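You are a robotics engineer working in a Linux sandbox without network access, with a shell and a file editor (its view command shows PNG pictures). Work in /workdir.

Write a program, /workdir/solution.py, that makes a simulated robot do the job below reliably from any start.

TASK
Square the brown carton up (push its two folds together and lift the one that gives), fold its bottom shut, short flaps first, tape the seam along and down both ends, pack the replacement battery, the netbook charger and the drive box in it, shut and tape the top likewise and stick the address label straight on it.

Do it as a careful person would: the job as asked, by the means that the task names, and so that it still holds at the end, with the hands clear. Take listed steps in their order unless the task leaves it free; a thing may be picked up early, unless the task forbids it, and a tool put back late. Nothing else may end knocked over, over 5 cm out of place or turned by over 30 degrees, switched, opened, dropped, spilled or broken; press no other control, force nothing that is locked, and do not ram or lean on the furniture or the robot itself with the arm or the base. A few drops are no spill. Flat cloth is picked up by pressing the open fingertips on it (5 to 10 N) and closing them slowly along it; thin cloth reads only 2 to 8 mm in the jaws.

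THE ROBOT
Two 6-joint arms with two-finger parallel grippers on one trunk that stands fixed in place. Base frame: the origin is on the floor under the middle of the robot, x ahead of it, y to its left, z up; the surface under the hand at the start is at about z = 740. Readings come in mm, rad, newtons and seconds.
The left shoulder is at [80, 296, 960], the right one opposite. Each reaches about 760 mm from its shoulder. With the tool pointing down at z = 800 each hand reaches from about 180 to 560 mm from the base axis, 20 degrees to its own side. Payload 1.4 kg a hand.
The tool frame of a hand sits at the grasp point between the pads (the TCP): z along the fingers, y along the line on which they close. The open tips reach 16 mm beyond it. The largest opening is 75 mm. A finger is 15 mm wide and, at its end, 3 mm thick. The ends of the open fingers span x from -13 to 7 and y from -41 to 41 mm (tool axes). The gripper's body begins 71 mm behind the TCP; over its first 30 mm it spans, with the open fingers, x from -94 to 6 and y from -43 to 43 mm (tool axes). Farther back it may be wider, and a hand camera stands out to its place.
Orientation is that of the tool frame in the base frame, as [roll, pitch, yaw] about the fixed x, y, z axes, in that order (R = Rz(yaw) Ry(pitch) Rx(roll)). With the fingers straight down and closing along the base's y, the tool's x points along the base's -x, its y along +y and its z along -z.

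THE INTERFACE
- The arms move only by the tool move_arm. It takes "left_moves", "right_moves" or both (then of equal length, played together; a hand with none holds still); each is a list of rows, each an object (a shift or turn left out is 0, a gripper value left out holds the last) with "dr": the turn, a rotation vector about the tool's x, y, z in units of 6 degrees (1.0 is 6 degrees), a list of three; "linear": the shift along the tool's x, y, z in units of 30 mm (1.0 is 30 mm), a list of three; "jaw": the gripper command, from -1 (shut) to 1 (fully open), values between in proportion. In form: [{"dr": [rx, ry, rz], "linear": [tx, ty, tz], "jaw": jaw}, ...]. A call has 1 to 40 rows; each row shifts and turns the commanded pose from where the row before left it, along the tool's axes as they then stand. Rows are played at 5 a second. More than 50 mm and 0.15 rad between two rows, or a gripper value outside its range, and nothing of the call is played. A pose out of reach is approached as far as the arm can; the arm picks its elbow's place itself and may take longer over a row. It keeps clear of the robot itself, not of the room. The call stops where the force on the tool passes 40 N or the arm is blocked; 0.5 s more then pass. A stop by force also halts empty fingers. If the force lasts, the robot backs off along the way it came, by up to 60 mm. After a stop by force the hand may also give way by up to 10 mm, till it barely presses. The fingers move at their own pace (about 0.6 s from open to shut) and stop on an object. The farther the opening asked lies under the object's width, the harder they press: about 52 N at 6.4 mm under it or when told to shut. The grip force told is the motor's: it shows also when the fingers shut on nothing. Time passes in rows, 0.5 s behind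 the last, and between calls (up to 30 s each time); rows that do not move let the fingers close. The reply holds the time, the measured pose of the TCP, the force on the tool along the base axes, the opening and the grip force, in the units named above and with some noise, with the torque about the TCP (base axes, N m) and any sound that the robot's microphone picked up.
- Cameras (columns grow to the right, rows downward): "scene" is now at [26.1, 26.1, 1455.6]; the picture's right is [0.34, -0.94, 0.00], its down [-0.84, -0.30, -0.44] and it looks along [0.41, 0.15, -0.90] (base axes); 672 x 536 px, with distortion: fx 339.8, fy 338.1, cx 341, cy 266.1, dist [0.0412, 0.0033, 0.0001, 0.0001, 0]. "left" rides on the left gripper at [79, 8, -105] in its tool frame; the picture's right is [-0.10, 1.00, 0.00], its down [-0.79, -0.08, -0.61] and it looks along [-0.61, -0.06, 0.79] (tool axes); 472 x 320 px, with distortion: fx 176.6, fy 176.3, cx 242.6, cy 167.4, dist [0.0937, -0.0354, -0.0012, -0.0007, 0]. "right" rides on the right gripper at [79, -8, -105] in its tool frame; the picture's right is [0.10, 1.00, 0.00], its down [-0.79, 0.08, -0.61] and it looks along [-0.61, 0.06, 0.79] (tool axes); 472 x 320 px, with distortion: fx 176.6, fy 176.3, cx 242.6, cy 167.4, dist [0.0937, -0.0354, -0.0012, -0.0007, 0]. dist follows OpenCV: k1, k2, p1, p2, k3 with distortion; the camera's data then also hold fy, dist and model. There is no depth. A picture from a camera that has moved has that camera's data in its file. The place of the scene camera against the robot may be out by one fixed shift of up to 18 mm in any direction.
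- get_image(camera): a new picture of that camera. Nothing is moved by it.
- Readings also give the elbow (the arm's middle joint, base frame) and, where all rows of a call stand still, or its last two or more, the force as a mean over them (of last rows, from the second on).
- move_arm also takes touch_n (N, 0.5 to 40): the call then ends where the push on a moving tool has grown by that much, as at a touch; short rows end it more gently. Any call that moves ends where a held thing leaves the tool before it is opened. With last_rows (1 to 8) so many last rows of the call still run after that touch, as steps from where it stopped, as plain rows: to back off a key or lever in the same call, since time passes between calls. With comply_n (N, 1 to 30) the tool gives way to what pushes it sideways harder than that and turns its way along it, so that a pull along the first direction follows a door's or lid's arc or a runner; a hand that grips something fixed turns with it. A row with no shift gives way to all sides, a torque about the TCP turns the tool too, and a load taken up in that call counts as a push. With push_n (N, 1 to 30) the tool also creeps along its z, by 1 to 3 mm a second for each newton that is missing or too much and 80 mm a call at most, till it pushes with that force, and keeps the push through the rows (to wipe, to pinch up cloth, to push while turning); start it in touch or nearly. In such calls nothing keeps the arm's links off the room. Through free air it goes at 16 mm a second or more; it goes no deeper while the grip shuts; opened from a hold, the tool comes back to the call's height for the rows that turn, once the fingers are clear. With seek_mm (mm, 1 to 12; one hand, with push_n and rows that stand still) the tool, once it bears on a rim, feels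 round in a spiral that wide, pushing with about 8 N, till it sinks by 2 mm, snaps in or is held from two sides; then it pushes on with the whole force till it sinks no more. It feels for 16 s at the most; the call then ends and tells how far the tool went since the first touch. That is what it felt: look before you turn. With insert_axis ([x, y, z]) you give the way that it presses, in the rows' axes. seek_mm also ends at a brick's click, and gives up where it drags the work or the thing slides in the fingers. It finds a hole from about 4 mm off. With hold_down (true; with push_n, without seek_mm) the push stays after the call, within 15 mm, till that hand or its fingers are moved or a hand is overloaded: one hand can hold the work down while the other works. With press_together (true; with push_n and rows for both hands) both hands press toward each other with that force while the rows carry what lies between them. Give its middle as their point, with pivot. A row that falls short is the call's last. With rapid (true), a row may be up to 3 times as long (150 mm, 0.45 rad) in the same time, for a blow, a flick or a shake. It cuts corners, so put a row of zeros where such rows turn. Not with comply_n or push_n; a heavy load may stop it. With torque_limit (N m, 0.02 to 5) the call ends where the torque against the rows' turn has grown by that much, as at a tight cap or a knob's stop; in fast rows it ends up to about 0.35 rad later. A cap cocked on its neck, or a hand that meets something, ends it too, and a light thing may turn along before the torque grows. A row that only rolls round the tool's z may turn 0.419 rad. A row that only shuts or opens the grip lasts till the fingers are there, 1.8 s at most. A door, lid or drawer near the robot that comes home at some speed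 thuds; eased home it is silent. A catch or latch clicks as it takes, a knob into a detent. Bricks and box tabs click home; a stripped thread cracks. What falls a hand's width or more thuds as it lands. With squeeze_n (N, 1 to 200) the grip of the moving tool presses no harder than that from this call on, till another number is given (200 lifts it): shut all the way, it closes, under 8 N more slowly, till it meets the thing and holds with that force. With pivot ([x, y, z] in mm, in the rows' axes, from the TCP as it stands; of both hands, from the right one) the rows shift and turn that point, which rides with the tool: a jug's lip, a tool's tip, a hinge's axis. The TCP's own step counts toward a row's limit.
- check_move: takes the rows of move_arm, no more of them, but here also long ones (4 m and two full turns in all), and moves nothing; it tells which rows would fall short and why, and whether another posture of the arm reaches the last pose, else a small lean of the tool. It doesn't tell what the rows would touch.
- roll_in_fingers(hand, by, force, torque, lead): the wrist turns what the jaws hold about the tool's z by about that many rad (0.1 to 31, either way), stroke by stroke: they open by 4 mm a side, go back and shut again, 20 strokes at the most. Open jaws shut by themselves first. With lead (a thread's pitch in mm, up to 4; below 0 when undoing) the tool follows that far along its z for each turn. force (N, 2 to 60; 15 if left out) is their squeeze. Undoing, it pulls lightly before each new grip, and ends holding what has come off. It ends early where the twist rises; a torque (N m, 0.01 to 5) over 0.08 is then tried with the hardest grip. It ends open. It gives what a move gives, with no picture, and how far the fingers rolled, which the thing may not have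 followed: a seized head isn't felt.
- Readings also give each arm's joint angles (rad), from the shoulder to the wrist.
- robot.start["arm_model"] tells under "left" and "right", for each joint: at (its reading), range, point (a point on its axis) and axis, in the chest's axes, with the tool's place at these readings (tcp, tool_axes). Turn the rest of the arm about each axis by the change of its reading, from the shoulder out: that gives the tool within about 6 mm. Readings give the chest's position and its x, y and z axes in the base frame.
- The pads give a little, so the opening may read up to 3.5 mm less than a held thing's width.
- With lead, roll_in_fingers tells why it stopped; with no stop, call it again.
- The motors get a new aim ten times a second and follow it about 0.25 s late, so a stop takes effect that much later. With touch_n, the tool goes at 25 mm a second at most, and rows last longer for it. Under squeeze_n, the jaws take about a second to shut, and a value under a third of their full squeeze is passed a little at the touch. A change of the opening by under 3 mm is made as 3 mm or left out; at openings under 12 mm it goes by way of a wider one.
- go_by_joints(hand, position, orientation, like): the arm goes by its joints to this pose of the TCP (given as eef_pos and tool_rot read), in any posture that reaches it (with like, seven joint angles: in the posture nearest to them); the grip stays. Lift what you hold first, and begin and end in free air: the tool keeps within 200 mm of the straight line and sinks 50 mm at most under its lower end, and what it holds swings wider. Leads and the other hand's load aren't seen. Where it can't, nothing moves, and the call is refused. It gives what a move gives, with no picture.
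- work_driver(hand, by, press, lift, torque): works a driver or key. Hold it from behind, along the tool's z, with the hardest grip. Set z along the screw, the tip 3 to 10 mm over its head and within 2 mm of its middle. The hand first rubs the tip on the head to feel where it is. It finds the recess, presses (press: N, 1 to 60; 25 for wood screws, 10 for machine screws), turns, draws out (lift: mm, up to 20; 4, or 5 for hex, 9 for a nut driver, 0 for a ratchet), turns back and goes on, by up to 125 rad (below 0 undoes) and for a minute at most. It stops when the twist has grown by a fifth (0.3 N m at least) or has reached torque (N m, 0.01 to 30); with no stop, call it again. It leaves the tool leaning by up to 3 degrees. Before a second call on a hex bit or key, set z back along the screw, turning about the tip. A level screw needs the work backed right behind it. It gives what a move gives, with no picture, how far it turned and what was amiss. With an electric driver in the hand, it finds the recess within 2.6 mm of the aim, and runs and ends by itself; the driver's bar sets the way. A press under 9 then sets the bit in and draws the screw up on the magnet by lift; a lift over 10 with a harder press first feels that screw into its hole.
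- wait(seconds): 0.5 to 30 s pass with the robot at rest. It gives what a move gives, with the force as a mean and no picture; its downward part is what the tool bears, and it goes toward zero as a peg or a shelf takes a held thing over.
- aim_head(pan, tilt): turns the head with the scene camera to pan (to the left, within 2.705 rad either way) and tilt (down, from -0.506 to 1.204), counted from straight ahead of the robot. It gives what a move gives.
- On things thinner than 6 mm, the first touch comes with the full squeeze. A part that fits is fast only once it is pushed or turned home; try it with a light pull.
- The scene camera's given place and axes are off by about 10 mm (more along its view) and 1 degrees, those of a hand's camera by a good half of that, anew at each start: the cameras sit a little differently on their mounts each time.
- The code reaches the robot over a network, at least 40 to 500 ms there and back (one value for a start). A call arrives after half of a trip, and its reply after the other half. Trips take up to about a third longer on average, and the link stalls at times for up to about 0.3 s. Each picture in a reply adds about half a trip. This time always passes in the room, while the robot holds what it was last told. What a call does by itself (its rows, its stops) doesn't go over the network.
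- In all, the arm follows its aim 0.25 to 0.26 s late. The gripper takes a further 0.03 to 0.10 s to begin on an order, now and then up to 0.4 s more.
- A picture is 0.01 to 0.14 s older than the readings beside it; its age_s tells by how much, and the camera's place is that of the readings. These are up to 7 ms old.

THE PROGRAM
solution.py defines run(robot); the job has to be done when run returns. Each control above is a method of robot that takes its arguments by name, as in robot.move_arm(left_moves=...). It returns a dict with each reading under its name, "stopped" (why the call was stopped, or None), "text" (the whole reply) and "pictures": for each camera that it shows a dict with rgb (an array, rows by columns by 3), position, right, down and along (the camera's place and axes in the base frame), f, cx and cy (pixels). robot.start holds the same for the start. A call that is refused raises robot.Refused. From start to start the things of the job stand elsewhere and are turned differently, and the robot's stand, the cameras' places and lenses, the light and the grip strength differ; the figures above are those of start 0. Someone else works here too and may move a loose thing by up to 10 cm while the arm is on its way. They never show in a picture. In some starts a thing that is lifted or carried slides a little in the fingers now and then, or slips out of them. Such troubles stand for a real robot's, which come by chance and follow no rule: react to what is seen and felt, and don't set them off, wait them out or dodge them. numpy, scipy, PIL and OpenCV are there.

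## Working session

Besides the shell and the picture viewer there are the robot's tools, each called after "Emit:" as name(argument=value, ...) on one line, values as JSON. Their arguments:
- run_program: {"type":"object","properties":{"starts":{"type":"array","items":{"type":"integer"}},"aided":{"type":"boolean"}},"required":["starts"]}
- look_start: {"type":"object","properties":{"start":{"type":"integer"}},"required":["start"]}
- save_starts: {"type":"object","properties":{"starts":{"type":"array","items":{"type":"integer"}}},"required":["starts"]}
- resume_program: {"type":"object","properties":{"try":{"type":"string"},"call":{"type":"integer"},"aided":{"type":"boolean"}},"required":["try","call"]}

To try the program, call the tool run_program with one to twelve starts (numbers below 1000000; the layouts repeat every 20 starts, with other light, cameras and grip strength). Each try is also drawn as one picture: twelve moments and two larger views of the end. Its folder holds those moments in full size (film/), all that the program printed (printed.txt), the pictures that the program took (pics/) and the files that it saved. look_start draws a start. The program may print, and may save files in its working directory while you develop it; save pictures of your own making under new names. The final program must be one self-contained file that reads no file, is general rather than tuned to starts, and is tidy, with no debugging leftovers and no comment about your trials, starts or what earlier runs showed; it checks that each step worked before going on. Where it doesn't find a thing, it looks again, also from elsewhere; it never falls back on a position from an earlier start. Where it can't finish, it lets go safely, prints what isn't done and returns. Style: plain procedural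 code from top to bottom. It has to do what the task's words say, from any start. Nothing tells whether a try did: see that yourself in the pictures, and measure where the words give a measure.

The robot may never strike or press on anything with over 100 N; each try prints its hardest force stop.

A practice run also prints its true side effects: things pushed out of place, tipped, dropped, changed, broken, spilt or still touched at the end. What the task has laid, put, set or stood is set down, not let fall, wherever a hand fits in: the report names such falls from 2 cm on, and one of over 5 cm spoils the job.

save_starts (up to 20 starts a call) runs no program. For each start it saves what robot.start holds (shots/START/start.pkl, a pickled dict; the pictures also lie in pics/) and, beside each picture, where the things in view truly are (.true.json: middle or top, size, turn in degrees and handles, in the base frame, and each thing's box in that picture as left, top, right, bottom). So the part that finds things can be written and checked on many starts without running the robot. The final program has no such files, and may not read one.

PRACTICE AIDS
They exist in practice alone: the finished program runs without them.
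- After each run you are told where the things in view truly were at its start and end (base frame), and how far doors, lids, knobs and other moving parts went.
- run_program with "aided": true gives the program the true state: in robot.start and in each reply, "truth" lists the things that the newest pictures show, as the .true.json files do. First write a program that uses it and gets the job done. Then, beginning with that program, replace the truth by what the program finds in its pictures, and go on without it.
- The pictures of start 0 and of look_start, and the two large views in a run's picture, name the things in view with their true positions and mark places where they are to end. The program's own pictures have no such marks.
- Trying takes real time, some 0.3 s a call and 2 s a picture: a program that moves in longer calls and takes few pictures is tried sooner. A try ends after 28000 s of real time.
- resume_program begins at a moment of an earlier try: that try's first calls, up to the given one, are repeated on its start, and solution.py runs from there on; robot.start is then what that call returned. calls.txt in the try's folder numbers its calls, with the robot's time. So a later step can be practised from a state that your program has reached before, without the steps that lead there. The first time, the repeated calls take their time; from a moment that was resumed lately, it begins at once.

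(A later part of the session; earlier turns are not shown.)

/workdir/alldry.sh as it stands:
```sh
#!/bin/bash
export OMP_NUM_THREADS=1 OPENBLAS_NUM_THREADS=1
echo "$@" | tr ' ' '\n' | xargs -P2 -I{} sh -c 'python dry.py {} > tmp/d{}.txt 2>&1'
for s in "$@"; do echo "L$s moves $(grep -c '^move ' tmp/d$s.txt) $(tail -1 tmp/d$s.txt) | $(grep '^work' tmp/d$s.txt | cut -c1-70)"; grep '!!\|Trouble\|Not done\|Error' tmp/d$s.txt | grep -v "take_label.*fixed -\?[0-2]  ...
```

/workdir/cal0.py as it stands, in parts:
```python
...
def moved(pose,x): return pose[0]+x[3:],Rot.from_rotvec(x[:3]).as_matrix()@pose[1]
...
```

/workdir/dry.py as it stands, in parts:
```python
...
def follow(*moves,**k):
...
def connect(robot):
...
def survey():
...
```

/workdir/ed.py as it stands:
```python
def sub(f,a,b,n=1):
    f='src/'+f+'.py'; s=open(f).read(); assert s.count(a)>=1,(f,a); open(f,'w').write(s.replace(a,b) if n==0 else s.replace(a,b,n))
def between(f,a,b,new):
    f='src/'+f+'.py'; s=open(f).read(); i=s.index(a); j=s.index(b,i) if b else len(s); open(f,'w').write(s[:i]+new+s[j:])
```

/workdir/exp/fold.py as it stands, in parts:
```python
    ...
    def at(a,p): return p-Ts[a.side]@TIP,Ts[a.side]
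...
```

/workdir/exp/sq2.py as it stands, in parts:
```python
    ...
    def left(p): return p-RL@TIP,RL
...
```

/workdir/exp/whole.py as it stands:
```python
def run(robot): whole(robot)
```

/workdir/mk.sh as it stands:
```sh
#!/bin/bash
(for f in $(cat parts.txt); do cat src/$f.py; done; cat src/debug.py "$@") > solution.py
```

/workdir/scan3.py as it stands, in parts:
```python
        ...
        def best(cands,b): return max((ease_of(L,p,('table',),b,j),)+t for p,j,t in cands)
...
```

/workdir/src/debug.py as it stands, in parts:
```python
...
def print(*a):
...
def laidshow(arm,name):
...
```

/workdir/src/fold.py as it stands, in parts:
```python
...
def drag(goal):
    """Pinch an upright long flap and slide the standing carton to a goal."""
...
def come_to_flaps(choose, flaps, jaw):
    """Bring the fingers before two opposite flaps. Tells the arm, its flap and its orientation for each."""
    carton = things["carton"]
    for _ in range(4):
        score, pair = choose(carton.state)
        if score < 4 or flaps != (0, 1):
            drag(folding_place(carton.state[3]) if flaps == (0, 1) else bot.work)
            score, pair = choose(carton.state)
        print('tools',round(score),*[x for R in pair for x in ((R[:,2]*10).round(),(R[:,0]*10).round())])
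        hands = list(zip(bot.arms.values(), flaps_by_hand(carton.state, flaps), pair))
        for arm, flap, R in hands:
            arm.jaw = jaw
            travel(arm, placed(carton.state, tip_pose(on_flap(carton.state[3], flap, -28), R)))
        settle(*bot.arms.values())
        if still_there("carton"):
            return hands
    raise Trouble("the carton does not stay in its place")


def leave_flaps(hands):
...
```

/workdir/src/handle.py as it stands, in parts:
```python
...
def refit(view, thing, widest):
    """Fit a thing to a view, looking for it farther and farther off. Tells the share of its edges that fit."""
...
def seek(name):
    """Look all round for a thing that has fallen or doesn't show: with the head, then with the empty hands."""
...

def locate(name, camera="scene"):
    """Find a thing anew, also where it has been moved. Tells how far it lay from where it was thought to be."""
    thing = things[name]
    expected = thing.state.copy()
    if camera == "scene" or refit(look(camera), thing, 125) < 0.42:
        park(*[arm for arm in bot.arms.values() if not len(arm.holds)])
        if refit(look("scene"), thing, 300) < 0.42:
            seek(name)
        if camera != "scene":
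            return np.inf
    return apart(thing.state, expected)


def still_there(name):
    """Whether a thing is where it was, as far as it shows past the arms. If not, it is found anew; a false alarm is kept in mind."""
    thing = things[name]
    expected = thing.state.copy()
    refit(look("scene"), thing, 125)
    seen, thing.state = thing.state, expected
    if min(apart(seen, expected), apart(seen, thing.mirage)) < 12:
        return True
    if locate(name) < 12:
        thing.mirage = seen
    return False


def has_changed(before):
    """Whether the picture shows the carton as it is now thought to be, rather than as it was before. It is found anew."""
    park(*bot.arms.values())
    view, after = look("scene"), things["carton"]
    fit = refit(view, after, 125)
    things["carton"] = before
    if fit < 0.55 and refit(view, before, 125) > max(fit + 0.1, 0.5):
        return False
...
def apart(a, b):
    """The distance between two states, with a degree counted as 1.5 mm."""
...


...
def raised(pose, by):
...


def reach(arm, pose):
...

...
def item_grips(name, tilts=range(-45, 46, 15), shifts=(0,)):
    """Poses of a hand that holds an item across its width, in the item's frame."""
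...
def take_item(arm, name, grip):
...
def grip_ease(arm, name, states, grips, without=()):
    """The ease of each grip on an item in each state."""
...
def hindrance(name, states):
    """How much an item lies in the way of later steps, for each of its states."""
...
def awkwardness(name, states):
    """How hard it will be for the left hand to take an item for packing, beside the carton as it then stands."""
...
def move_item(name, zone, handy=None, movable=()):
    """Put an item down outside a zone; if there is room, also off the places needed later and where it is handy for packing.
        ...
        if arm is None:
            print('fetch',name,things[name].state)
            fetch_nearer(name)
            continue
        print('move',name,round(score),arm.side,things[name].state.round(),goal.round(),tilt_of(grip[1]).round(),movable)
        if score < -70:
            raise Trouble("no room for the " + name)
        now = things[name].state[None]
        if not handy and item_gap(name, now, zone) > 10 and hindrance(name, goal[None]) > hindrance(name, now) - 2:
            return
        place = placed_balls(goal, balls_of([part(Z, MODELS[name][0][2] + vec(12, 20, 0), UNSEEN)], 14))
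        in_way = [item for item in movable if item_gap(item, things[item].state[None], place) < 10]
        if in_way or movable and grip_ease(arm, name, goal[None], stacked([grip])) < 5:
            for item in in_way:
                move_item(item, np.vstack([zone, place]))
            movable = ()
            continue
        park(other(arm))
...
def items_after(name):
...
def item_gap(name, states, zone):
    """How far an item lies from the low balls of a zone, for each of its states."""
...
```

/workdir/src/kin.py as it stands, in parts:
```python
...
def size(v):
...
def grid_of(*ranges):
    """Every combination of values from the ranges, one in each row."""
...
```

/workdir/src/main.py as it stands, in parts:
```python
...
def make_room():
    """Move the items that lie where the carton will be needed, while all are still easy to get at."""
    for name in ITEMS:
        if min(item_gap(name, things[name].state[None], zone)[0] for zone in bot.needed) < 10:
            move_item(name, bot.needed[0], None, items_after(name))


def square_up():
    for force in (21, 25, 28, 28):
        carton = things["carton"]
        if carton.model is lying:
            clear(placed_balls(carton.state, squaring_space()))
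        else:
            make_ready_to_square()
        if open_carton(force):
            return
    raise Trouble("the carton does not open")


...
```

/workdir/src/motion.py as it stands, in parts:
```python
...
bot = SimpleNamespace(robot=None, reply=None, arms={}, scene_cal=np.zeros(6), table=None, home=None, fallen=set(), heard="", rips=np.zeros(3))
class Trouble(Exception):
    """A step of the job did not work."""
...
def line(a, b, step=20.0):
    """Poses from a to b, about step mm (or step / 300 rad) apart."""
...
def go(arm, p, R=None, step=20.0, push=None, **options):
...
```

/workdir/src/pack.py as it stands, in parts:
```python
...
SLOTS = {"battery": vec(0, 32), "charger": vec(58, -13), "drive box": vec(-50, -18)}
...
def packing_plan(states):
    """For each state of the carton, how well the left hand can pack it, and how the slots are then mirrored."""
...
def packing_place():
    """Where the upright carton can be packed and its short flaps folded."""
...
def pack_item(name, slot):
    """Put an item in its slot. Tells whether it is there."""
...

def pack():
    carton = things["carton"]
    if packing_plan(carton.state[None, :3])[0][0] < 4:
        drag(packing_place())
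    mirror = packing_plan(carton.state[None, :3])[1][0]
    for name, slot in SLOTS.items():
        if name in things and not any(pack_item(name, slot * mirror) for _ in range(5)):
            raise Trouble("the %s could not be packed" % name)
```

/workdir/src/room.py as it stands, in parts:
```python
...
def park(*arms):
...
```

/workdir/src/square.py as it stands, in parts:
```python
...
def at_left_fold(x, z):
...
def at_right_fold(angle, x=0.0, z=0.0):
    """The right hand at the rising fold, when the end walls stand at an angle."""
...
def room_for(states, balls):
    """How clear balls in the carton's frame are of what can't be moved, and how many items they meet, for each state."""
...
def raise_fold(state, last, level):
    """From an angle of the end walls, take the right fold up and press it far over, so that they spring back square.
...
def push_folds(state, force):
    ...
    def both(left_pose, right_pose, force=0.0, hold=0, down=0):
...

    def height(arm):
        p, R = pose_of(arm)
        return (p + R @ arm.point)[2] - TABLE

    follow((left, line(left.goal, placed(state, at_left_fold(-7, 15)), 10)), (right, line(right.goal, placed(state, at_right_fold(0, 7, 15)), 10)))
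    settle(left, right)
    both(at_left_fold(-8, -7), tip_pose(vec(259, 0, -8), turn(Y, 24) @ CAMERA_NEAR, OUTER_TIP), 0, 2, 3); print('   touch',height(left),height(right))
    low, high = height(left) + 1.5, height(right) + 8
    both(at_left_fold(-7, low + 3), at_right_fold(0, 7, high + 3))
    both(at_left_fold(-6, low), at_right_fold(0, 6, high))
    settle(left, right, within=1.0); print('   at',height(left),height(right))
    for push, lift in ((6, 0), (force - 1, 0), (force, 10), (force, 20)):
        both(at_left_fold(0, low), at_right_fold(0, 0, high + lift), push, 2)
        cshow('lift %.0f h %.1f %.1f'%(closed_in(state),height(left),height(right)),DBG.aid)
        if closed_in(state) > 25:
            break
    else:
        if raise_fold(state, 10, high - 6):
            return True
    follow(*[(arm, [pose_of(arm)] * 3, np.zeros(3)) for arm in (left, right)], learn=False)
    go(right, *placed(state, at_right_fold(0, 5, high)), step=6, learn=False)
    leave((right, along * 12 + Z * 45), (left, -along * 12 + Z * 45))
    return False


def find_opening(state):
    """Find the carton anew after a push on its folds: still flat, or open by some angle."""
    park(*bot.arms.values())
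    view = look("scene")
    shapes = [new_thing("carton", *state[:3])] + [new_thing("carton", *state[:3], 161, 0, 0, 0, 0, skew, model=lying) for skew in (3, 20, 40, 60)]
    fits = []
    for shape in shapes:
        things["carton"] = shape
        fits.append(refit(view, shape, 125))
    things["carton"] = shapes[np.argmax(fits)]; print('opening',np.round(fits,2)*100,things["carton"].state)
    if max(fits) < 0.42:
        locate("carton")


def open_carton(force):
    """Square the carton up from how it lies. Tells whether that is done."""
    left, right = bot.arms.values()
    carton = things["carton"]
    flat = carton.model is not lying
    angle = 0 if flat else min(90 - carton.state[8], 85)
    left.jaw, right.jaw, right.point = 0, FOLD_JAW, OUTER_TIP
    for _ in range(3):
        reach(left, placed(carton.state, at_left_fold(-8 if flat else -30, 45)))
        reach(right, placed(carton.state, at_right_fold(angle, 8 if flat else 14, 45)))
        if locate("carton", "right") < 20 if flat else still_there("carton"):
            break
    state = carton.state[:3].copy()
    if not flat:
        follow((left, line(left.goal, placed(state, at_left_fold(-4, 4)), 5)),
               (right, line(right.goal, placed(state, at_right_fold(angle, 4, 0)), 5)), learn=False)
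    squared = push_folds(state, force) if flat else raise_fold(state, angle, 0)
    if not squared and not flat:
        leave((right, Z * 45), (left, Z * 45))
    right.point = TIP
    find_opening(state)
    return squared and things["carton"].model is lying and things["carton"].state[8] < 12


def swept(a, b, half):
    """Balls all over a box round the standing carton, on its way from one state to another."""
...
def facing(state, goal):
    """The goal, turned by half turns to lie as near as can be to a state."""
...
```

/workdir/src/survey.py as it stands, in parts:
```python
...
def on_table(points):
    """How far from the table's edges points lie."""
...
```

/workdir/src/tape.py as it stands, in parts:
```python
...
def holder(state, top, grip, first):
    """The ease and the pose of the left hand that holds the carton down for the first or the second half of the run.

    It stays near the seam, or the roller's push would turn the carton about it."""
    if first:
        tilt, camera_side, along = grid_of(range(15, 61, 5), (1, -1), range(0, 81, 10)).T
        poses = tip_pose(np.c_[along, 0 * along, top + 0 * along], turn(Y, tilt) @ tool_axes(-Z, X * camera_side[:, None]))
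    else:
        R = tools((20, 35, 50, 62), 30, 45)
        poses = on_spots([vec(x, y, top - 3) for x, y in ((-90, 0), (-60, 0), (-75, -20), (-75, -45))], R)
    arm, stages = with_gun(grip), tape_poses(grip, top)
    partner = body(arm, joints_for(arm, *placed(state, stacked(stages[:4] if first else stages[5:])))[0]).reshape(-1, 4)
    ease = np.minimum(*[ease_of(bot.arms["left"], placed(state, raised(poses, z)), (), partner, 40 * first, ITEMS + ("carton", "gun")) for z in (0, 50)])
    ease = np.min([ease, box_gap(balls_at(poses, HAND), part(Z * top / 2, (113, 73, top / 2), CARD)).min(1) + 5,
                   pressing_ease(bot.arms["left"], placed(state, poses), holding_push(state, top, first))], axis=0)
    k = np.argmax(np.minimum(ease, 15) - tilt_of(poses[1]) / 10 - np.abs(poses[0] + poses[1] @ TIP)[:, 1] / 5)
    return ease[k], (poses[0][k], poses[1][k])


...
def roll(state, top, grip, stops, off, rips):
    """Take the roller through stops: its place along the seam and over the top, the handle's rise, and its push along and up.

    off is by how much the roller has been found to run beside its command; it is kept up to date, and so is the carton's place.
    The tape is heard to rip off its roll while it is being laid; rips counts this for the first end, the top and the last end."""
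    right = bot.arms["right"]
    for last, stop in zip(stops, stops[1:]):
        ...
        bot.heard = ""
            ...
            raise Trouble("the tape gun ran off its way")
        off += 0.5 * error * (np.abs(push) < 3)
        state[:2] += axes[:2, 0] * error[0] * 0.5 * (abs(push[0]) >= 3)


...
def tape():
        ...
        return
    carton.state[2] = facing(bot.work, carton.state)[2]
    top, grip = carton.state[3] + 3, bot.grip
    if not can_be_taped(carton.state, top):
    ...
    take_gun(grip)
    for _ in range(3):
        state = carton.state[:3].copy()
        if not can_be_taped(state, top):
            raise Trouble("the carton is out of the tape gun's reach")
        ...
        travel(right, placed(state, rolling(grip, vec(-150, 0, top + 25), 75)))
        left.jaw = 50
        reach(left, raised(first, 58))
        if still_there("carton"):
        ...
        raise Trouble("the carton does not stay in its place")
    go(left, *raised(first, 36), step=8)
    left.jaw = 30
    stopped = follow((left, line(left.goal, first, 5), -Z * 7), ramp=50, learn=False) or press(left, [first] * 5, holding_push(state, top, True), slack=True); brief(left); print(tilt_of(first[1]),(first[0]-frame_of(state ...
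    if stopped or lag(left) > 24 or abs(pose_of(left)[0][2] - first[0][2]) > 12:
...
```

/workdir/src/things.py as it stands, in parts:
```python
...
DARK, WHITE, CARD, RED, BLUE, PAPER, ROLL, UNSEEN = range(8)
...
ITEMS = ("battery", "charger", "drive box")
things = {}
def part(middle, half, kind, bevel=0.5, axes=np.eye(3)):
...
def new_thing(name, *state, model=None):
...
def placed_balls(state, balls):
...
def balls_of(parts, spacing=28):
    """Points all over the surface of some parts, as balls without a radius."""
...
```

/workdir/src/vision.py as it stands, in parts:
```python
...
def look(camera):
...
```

View /workdir/tmp/m.png

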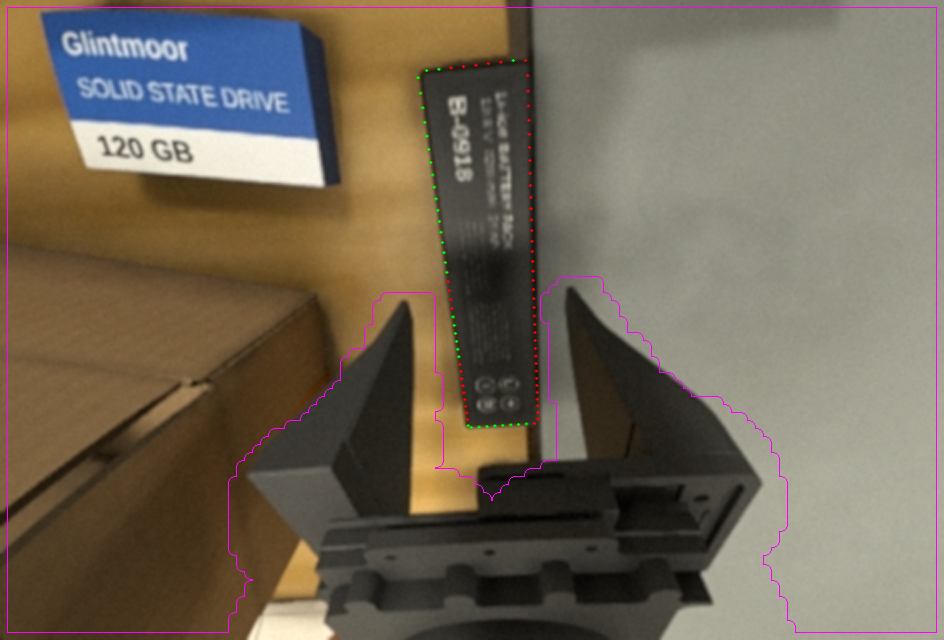

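```bash
cd /workdir && export OMP_NUM_THREADS=1 OPENBLAS_NUM_THREADS=1 && sed -n 129,145p src/fold.py && cat > tmp/e.py <<'E'
from ed import *
between('handle','def locate(name','def still_there','''def locate(name, camera="scene"):
    """Find a thing anew, also where it has been moved. Tells how far it lay from where it was thought to be.

    Where a hand's camera doesn't show it, the hands make way for the head's, and come back if it is still there."""
    thing = things[name]
    expected = thing.state.copy()
    if camera == "scene" or refit(look(camera), thing, 125) < 0.42:
        poses = [(arm, arm.goal) for arm in bot.arms.values() if not len(arm.holds)]
        park(*[arm for arm, _ in poses])
        if refit(look("scene"), thing, 300) < 0.42:
            seek(name)
        if camera != "scene":
            if apart(thing.state, expected) > 14:
                return np.inf
            thing.state = expected
            for arm, pose in poses:
                reach(arm, pose)
    return apart(thing.state, expected)


def tell_apart(state, shapes):
    """Find the carton anew near a state, in that one of some shapes which fits best. A shape is a model and its angles."""
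    park(*bot.arms.values())
    view, found = look("scene"), []
    for model, angles in shapes:
        carton = new_thing("carton", *state[:3], *angles, model=model)
        found.append((refit(view, carton, 125), carton))
    fit, things["carton"] = max(found, key=lambda one: one[0]); print('shapes',[round(f,2) for f,_ in found],things["carton"].state)
    if fit < 0.42:
        locate("carton")


''')
between('square','def find_opening','def open_carton','')
sub('square','''    find_opening(state)
''','''    tell_apart(state, [(None, ())] + [(lying, (161, 0, 0, 0, 0, skew)) for skew in (3, 20, 40, 60)])
''')
sub('square','low, high = height(left) + 1.5, height(right) + 8','low, high = height(left) + 0.6, height(right) + 8.5')
sub('square','''    both(at_left_fold(-7, low + 3), at_right_fold(0, 7, high + 3))''','''    both(at_left_fold(-7, low + 4), at_right_fold(0, 7, high + 3))''')
sub('square','raise_fold(state, 10, high - 6)','raise_fold(state, 10, high - 6.5)')
sub('main','(21, 25, 28, 28)','(21, 20, 22, 23)')
# taping
sub('tape','''        off += 0.5 * error * (np.abs(push) < 3)''','''        off += 0.5 * error * (np.abs(push) < 3) * (size(push) >= 3)''')
sub('tape','''    off is by how much the roller has been found to run beside its command;''','''    off is by how much the pressed roller has been found to run beside its command;''')
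sub('tape','''("carton", "gun")) for z in (0, 50)])''','''("carton", "gun")) for z in (0, 70 if first else 50)])''')
sub('tape','''partner, 40 * first,''','''partner, 50 * first,''')
sub('tape','''        left.jaw = 50
        reach(left, raised(first, 58))''','''        left.jaw = 68
        reach(left, raised(first, 78))''')
sub('tape','''    go(left, *raised(first, 36), step=8)
    left.jaw = 30
    stopped = follow((left, line(left.goal, first, 5), -Z * 7), ramp=50, learn=False)''','''    go(left, *raised(first, 36), step=8)
    left.jaw = 30
    stopped = follow((left, line(left.goal, first, 5), -Z * 7), ramp=68, learn=False)''')
sub('tape','''    carton.state[2] = facing(bot.work, carton.state)[2]
    top, grip''','''    if carton.state[6:8].mean() > 70:
        tell_apart(carton.state, [(standing, (carton.state[3], 90, 90, angle, angle, 0)) for angle in (52, 90)])
        carton = things["carton"]
    carton.state[2] = facing(bot.work, carton.state)[2]
    top, grip''')
sub('tape','''    for _ in range(3):
        state = carton.state[:3].copy()
        if not can_be_taped''','''    for _ in range(3):
        state = carton.state[:3].copy()
        if not can_be_taped''')
sub('tape','''        if still_there("carton"):
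            break
    else:
        raise Trouble("the carton does not stay in its place")
    go(left, *raised(first, 36)''','''        if still_there("carton"):
            break
    else:
        raise Trouble("the carton does not stay in its place")
    go(left, *raised(first, 36)''')
# items
sub('handle','''        if not handy and item_gap(name, now, zone) > 10 and hindrance(name, goal[None]) > hindrance(name, now) - 2:
            return''','''        before, after = (hindrance(name, state[None]) + 8 * (awkwardness(name, state[None]) > 8) for state in (things[name].state, goal))
        if not handy and item_gap(name, now, zone) > 10 and after > before - 2:
            return''')
sub('main','''    """Move the items that lie where the carton will be needed, while all are still easy to get at."""
    for name in ITEMS:
        if min(item_gap(name, things[name].state[None], zone)[0] for zone in bot.needed) < 10:''','''    """Move the items that lie where the carton will be needed, or where it will bar the way to them, while all are still easy to get at."""
    for name in ITEMS:
        now = things[name].state[None]
        if min(item_gap(name, now, zone)[0] for zone in bot.needed) < 10 or awkwardness(name, now) > 8:''')
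between('pack','def pack():',None,'''def reaching_ease(name, without=()):
    return max(grip_ease(arm, name, things[name].state[None], item_grips(name), without).max() for arm in bot.arms.values())


def make_way(name):
    """Draw the open carton aside where it bars the way to an item, and lay the item in a better place."""
    carton = things["carton"]
    now, free = carton.state.copy(), min(reaching_ease(name, ("carton",)), 10)
    states, footprint = now[:3] + grid_of((-40, 0, 40), range(-240, 241, 30), (0,)), balls_of([part(Z * 40, (113, 73, 40), CARD)])
    states = states[np.minimum(room_for(states, footprint)[0], on_table(placed_balls(states, footprint)).min(1)) > 12]
    scores = []
    for state in states:
        carton.state[:3] = state
        scores.append(min(reaching_ease(name), free) - apart(state, now) / 40)
    carton.state = now
    drag(states[np.argmax(scores)])
    move_item(name, swept(bot.packing, bot.packing, (130, 100, 30)))


def pack():
    carton = things["carton"]
    for name, slot in SLOTS.items():
        for _ in range(6):
            if name not in things:
                break
            if reaching_ease(name) < min(reaching_ease(name, ("carton",)) - 5, 2):
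                make_way(name)
            if packing_plan(carton.state[None, :3])[0][0] < 4 and apart(carton.state, facing(carton.state, bot.packing)) > 20:
                drag(bot.packing)
            if all(item in things for item in ITEMS):
                bot.mirror = packing_plan(carton.state[None, :3])[1][0]
            pack_item(name, slot * bot.mirror)
        if name in things:
            raise Trouble("the %s could not be packed" % name)
''')
E
grep -n "packing_place()" src/*.py; grep -h "^pack" runs/103*/log.txt | awk '{print $(NF-3)}' | sort | uniq -c;  for d in runs/103*; do awk '/===== 10/,/===== 11/' $d/log.txt | grep -c "^drag"; done | xargs
```

```text
            follow((arm, [placed(state, raised(grip, 2)) for state in way_round(carton.state, end)]), learn=False)
            if lag(arm) < 15:
                settle(arm)
            carton.state[:3] = end
        cshow('dragged',DBG.aid); brief(arm)
        set_jaw(arm, 36)
        let_off(arm, Z * 55)
        locate("carton")
    raise Trouble("the carton could not be slid to its place")


def pinch_ease(arm, state, flap, grips):
    """How well each grip bends a short flap in and leaves it again."""
    hinge, inward, _ = hinges(state[3])[flap]
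    others = SimpleNamespace(state=state, model=[piece for k, piece in enumerate(standing(state[3:])) if k // 3 != flap])
    ease = []
    for angle, drawn in ((0, 50), (0, 0), (30, 0), (30, 50), (BROKEN, 0)):
src/main.py:11:    tipping, bot.packing = tipping_place(bot.work), packing_place()
src/main.py:41:    if carton.model is lying and not stand_up(bot.work if carton.state[3] > 120 else packing_place()):
src/pack.py:54:def packing_place():
src/pack.py:144:        drag(packing_place())
      2 [np.float64(4.0),
      1 [np.float64(5.0),
      7 [np.float64(6.0),
     23 [np.float64(7.0),
      3 [np.float64(8.0),
     11 [np.float64(9.0),
0 0 0 0 0 0 0 0 0 0 0 0
```

```bash
cd /workdir && export OMP_NUM_THREADS=1 OPENBLAS_NUM_THREADS=1 && cat >> tmp/e.py <<'E'
sub('pack','''[0][0] < 4 and apart(carton.state, facing(carton.state, bot.packing)) > 20:
                drag(bot.packing)''','''[0][0] < 3:
                drag(packing_place())''')
sub('pack','''    """Put an item in its slot. Tells whether it is there."""''','''    """Put an item in its slot, or first where the hand can take it for that. A packed item no longer counts among the things."""''')
sub('pack','''items_after(name))
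        return False''','''items_after(name))
        return''')
sub('pack','''    if not take_item(arm, name, grip):
        return False''','''    if not take_item(arm, name, grip):
        return''')
sub('pack','''    laidshow(arm,name)
    return True
''','''    laidshow(arm,name)
''')
E
PYTHONPATH=. python tmp/e.py && ./mk.sh exp/whole.py && (time ./alldry.sh $(seq 0 19)) 2>&1 | cut -c1-150
```

```text
L0 moves 7 dry end, calls 492 cpu 46 | work 1 [425.  80. 165.] [ 7.8 22.6  6.4] 45.736635427488096 14.7935765
L1 moves 1 dry end, calls 456 cpu 42 | work 3 [425. 120. 170.] [10.9 25.1  7.2] 138.21005888312965 13.2106132
L2 moves 3 dry end, calls 465 cpu 46 | work 4 [425.  80. 165.] [ 7.8 22.6  6.4] 62.19267733112802 14.79357656
L3 moves 5 dry end, calls 474 cpu 52 | work 9 [425.  80. 165.] [ 7.8 22.6  6.4] 134.1359510706548 14.79357656
L4 moves 3 dry end, calls 474 cpu 52 | work 7 [440. 100. 165.] [12.3 26.3 12.2] 48.236302717015995 13.9794133
   !! 436 ['take_label', 'label', 'attempt'] ['r'] margin 37 trunk 99 arms 99 fixed 3 
L5 moves 2 dry end, calls 457 cpu 43 | work 1 [440.  40. 155.] [10.4 22.8  8.6] 35.66694006544424 12.37565785
L6 moves 6 dry end, calls 204 cpu 56 | work 11 [425.  80. 165.] [ 7.8 22.6  6.4] 134.1359510706548 14.7935765
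Trouble: no room for the drive box
Trouble: no room for the drive box
Trouble: no room for the drive box
Not done 8 tip the carton over
L7 moves 4 dry end, calls 477 cpu 66 | work 12 [425. 120. 170.] [10.9 25.1  7.2] 89.59910394711129 13.2106132
   !! 439 ['take_label', 'label', 'attempt'] ['r'] margin 53 trunk 99 arms 99 fixed 3 
L8 moves 4 dry end, calls 484 cpu 51 | work 5 [440. 120. 170.] [11.7 29.4 18.6] 57.48023004863157 14.05745991
L9 moves 4 dry end, calls 486 cpu 54 | work 8 [425.  80. 165.] [ 7.8 22.6  6.4] 122.81287475267537 14.7935765
L10 moves 2 dry end, calls 466 cpu 43 | work 3 [425. 120. 175.] [ 7.  31.2 20.8] 26.954490619161852 13.8268256
L11 moves 9 dry end, calls 241 cpu 53 | work 12 [425.  80. 165.] [ 7.8 22.6  6.4] 134.1359510706548 14.7935765
Trouble: no room for the battery
Trouble: no room for the battery
Trouble: no room for the battery
Not done 8 tip the carton over
L12 moves 3 dry end, calls 475 cpu 43 | work 1 [425. 120. 170.] [10.9 19.8  7.2] 50.732803215391655 13.2106132
   !! 379 ['go', 'tape', 'attempt'] ['r'] margin 39 trunk 38 arms 99 fixed 2 
   !! 436 ['take_label', 'label', 'attempt'] ['l'] margin 53 trunk 99 arms 99 fixed 3 
L13 moves 3 dry end, calls 468 cpu 41 | work 2 [425.  80. 165.] [ 7.8 22.6  6.4] 53.28605547317148 14.79357656
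   !! 429 ['take_label', 'label', 'attempt'] ['l'] margin 22 trunk 99 arms 99 fixed 3 
L14 moves 4 dry end, calls 475 cpu 43 | work 1 [425. 120. 170.] [10.9 25.1  7.2] 61.611607081760944 13.2106132
   !! 436 ['take_label', 'label', 'attempt'] ['l'] margin 35 trunk 99 arms 99 fixed 3 
L15 moves 3 dry end, calls 483 cpu 54 | work 9 [425. 120. 170.] [10.9 25.1  7.2] 138.21005888312965 13.2106132
L16 moves 5 dry end, calls 486 cpu 63 | work 11 [425.  80. 165.] [ 7.8 22.6  6.4] 134.1359510706548 14.7935765
   !! 448 ['take_label', 'label', 'attempt'] ['r'] margin 53 trunk 99 arms 99 fixed 3 
L17 moves 6 dry end, calls 483 cpu 60 | work 9 [425.  80. 165.] [ 7.8 22.6  6.4] 115.05743317242136 14.7935765
L18 moves 5 dry end, calls 485 cpu 59 | work 11 [425.  80. 165.] [ 7.8 22.6  6.4] 134.1359510706548 14.7935765
   !! 447 ['take_label', 'label', 'attempt'] ['r'] margin 53 trunk 99 arms 99 fixed 3 
L19 moves 4 dry end, calls 483 cpu 52 | work 6 [425.  80. 165.] [ 7.8 22.6  6.4] 85.76635151628469 14.79357656

real	8m47.445s
user	16m36.433s
sys	0m22.689s
```

```bash
cd /workdir && grep "^move\|^tipping\|=====\|^landing\|^fetch\|^drag\|Trouble" tmp/d11.txt | cut -c1-130 | head -36; python - <<'E'
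import sys; sys.argv=['x','11']
exec(open('dry.py').read().split("DBG.dry=1")[0]); connect(None); survey(); print(bot.table,{n:t.state.round() for n,t in things.items()})
E
```

```text
===== 0 plan the work t None
tipping [425. 140. 185.] score 1 way 0 tools 28
===== 1 make room t None
move battery -11 left [409. 269.  96.] [577. 184.  96.] 0.0 ('charger', 'drive box')
move drive box -29 left [552. 193. 163.] [327. 136. 118.] 15.0 ()
move battery -8 left [409. 269.  96.] [577. 184.  96.] 0.0 ()
move charger 1 right [461.  60. 149.] [ 302. -200.   89.] 15.0 ('drive box',)
move drive box -22 left [327. 136. 118.] [427. 232. 163.] 0.0 ()
===== 2 square the carton up t None
===== 3 stand it bottom up t None
landing 8.874486626779117 right 1 [ 430. -140.  -90.]
===== 4 fold the bottom's short flaps t None
===== 5 fold the bottom's long flaps t None
drag [ 430. -140.  -90.] [425.  80. -15.] left -1.0 -1.0 -40.0 0.0 189 18
move battery -13 left [577. 184.  96.] [577. 184. 111.] 30.0 ()
===== 6 lay the tape gun ready t None
===== 7 tape the bottom t None
===== 8 tip the carton over t None
tipping [425.2 139.9 185. ] score -5 way 2 tools 28
move battery -185 left [577. 184. 111.] [ 452. -272.  171.] 45.0 ()
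Trouble: no room for the battery
tipping [425.2 139.9 185. ] score -5 way 2 tools 28
move battery -185 left [577. 184. 111.] [ 452. -272.  171.] 45.0 ()
Trouble: no room for the battery
tipping [425.2 139.9 185. ] score -5 way 2 tools 28
move battery -185 left [577. 184. 111.] [ 452. -272.  171.] 45.0 ()
Trouble: no room for the battery
(np.float64(290.0), np.float64(270.0)) {'leaflet': array([813.,  13., -87.]), 'feeder': array([ 694., -299.,  -96.]), 'gun': array([ 523., -502.,    7.]), 'carton': array([ 484., -153.,  -93.]), 'drive box': array([552., 193., 163.]), 'battery': array([409., 269.,  96.]), 'charger': array([461.,  60., 149.])}
```

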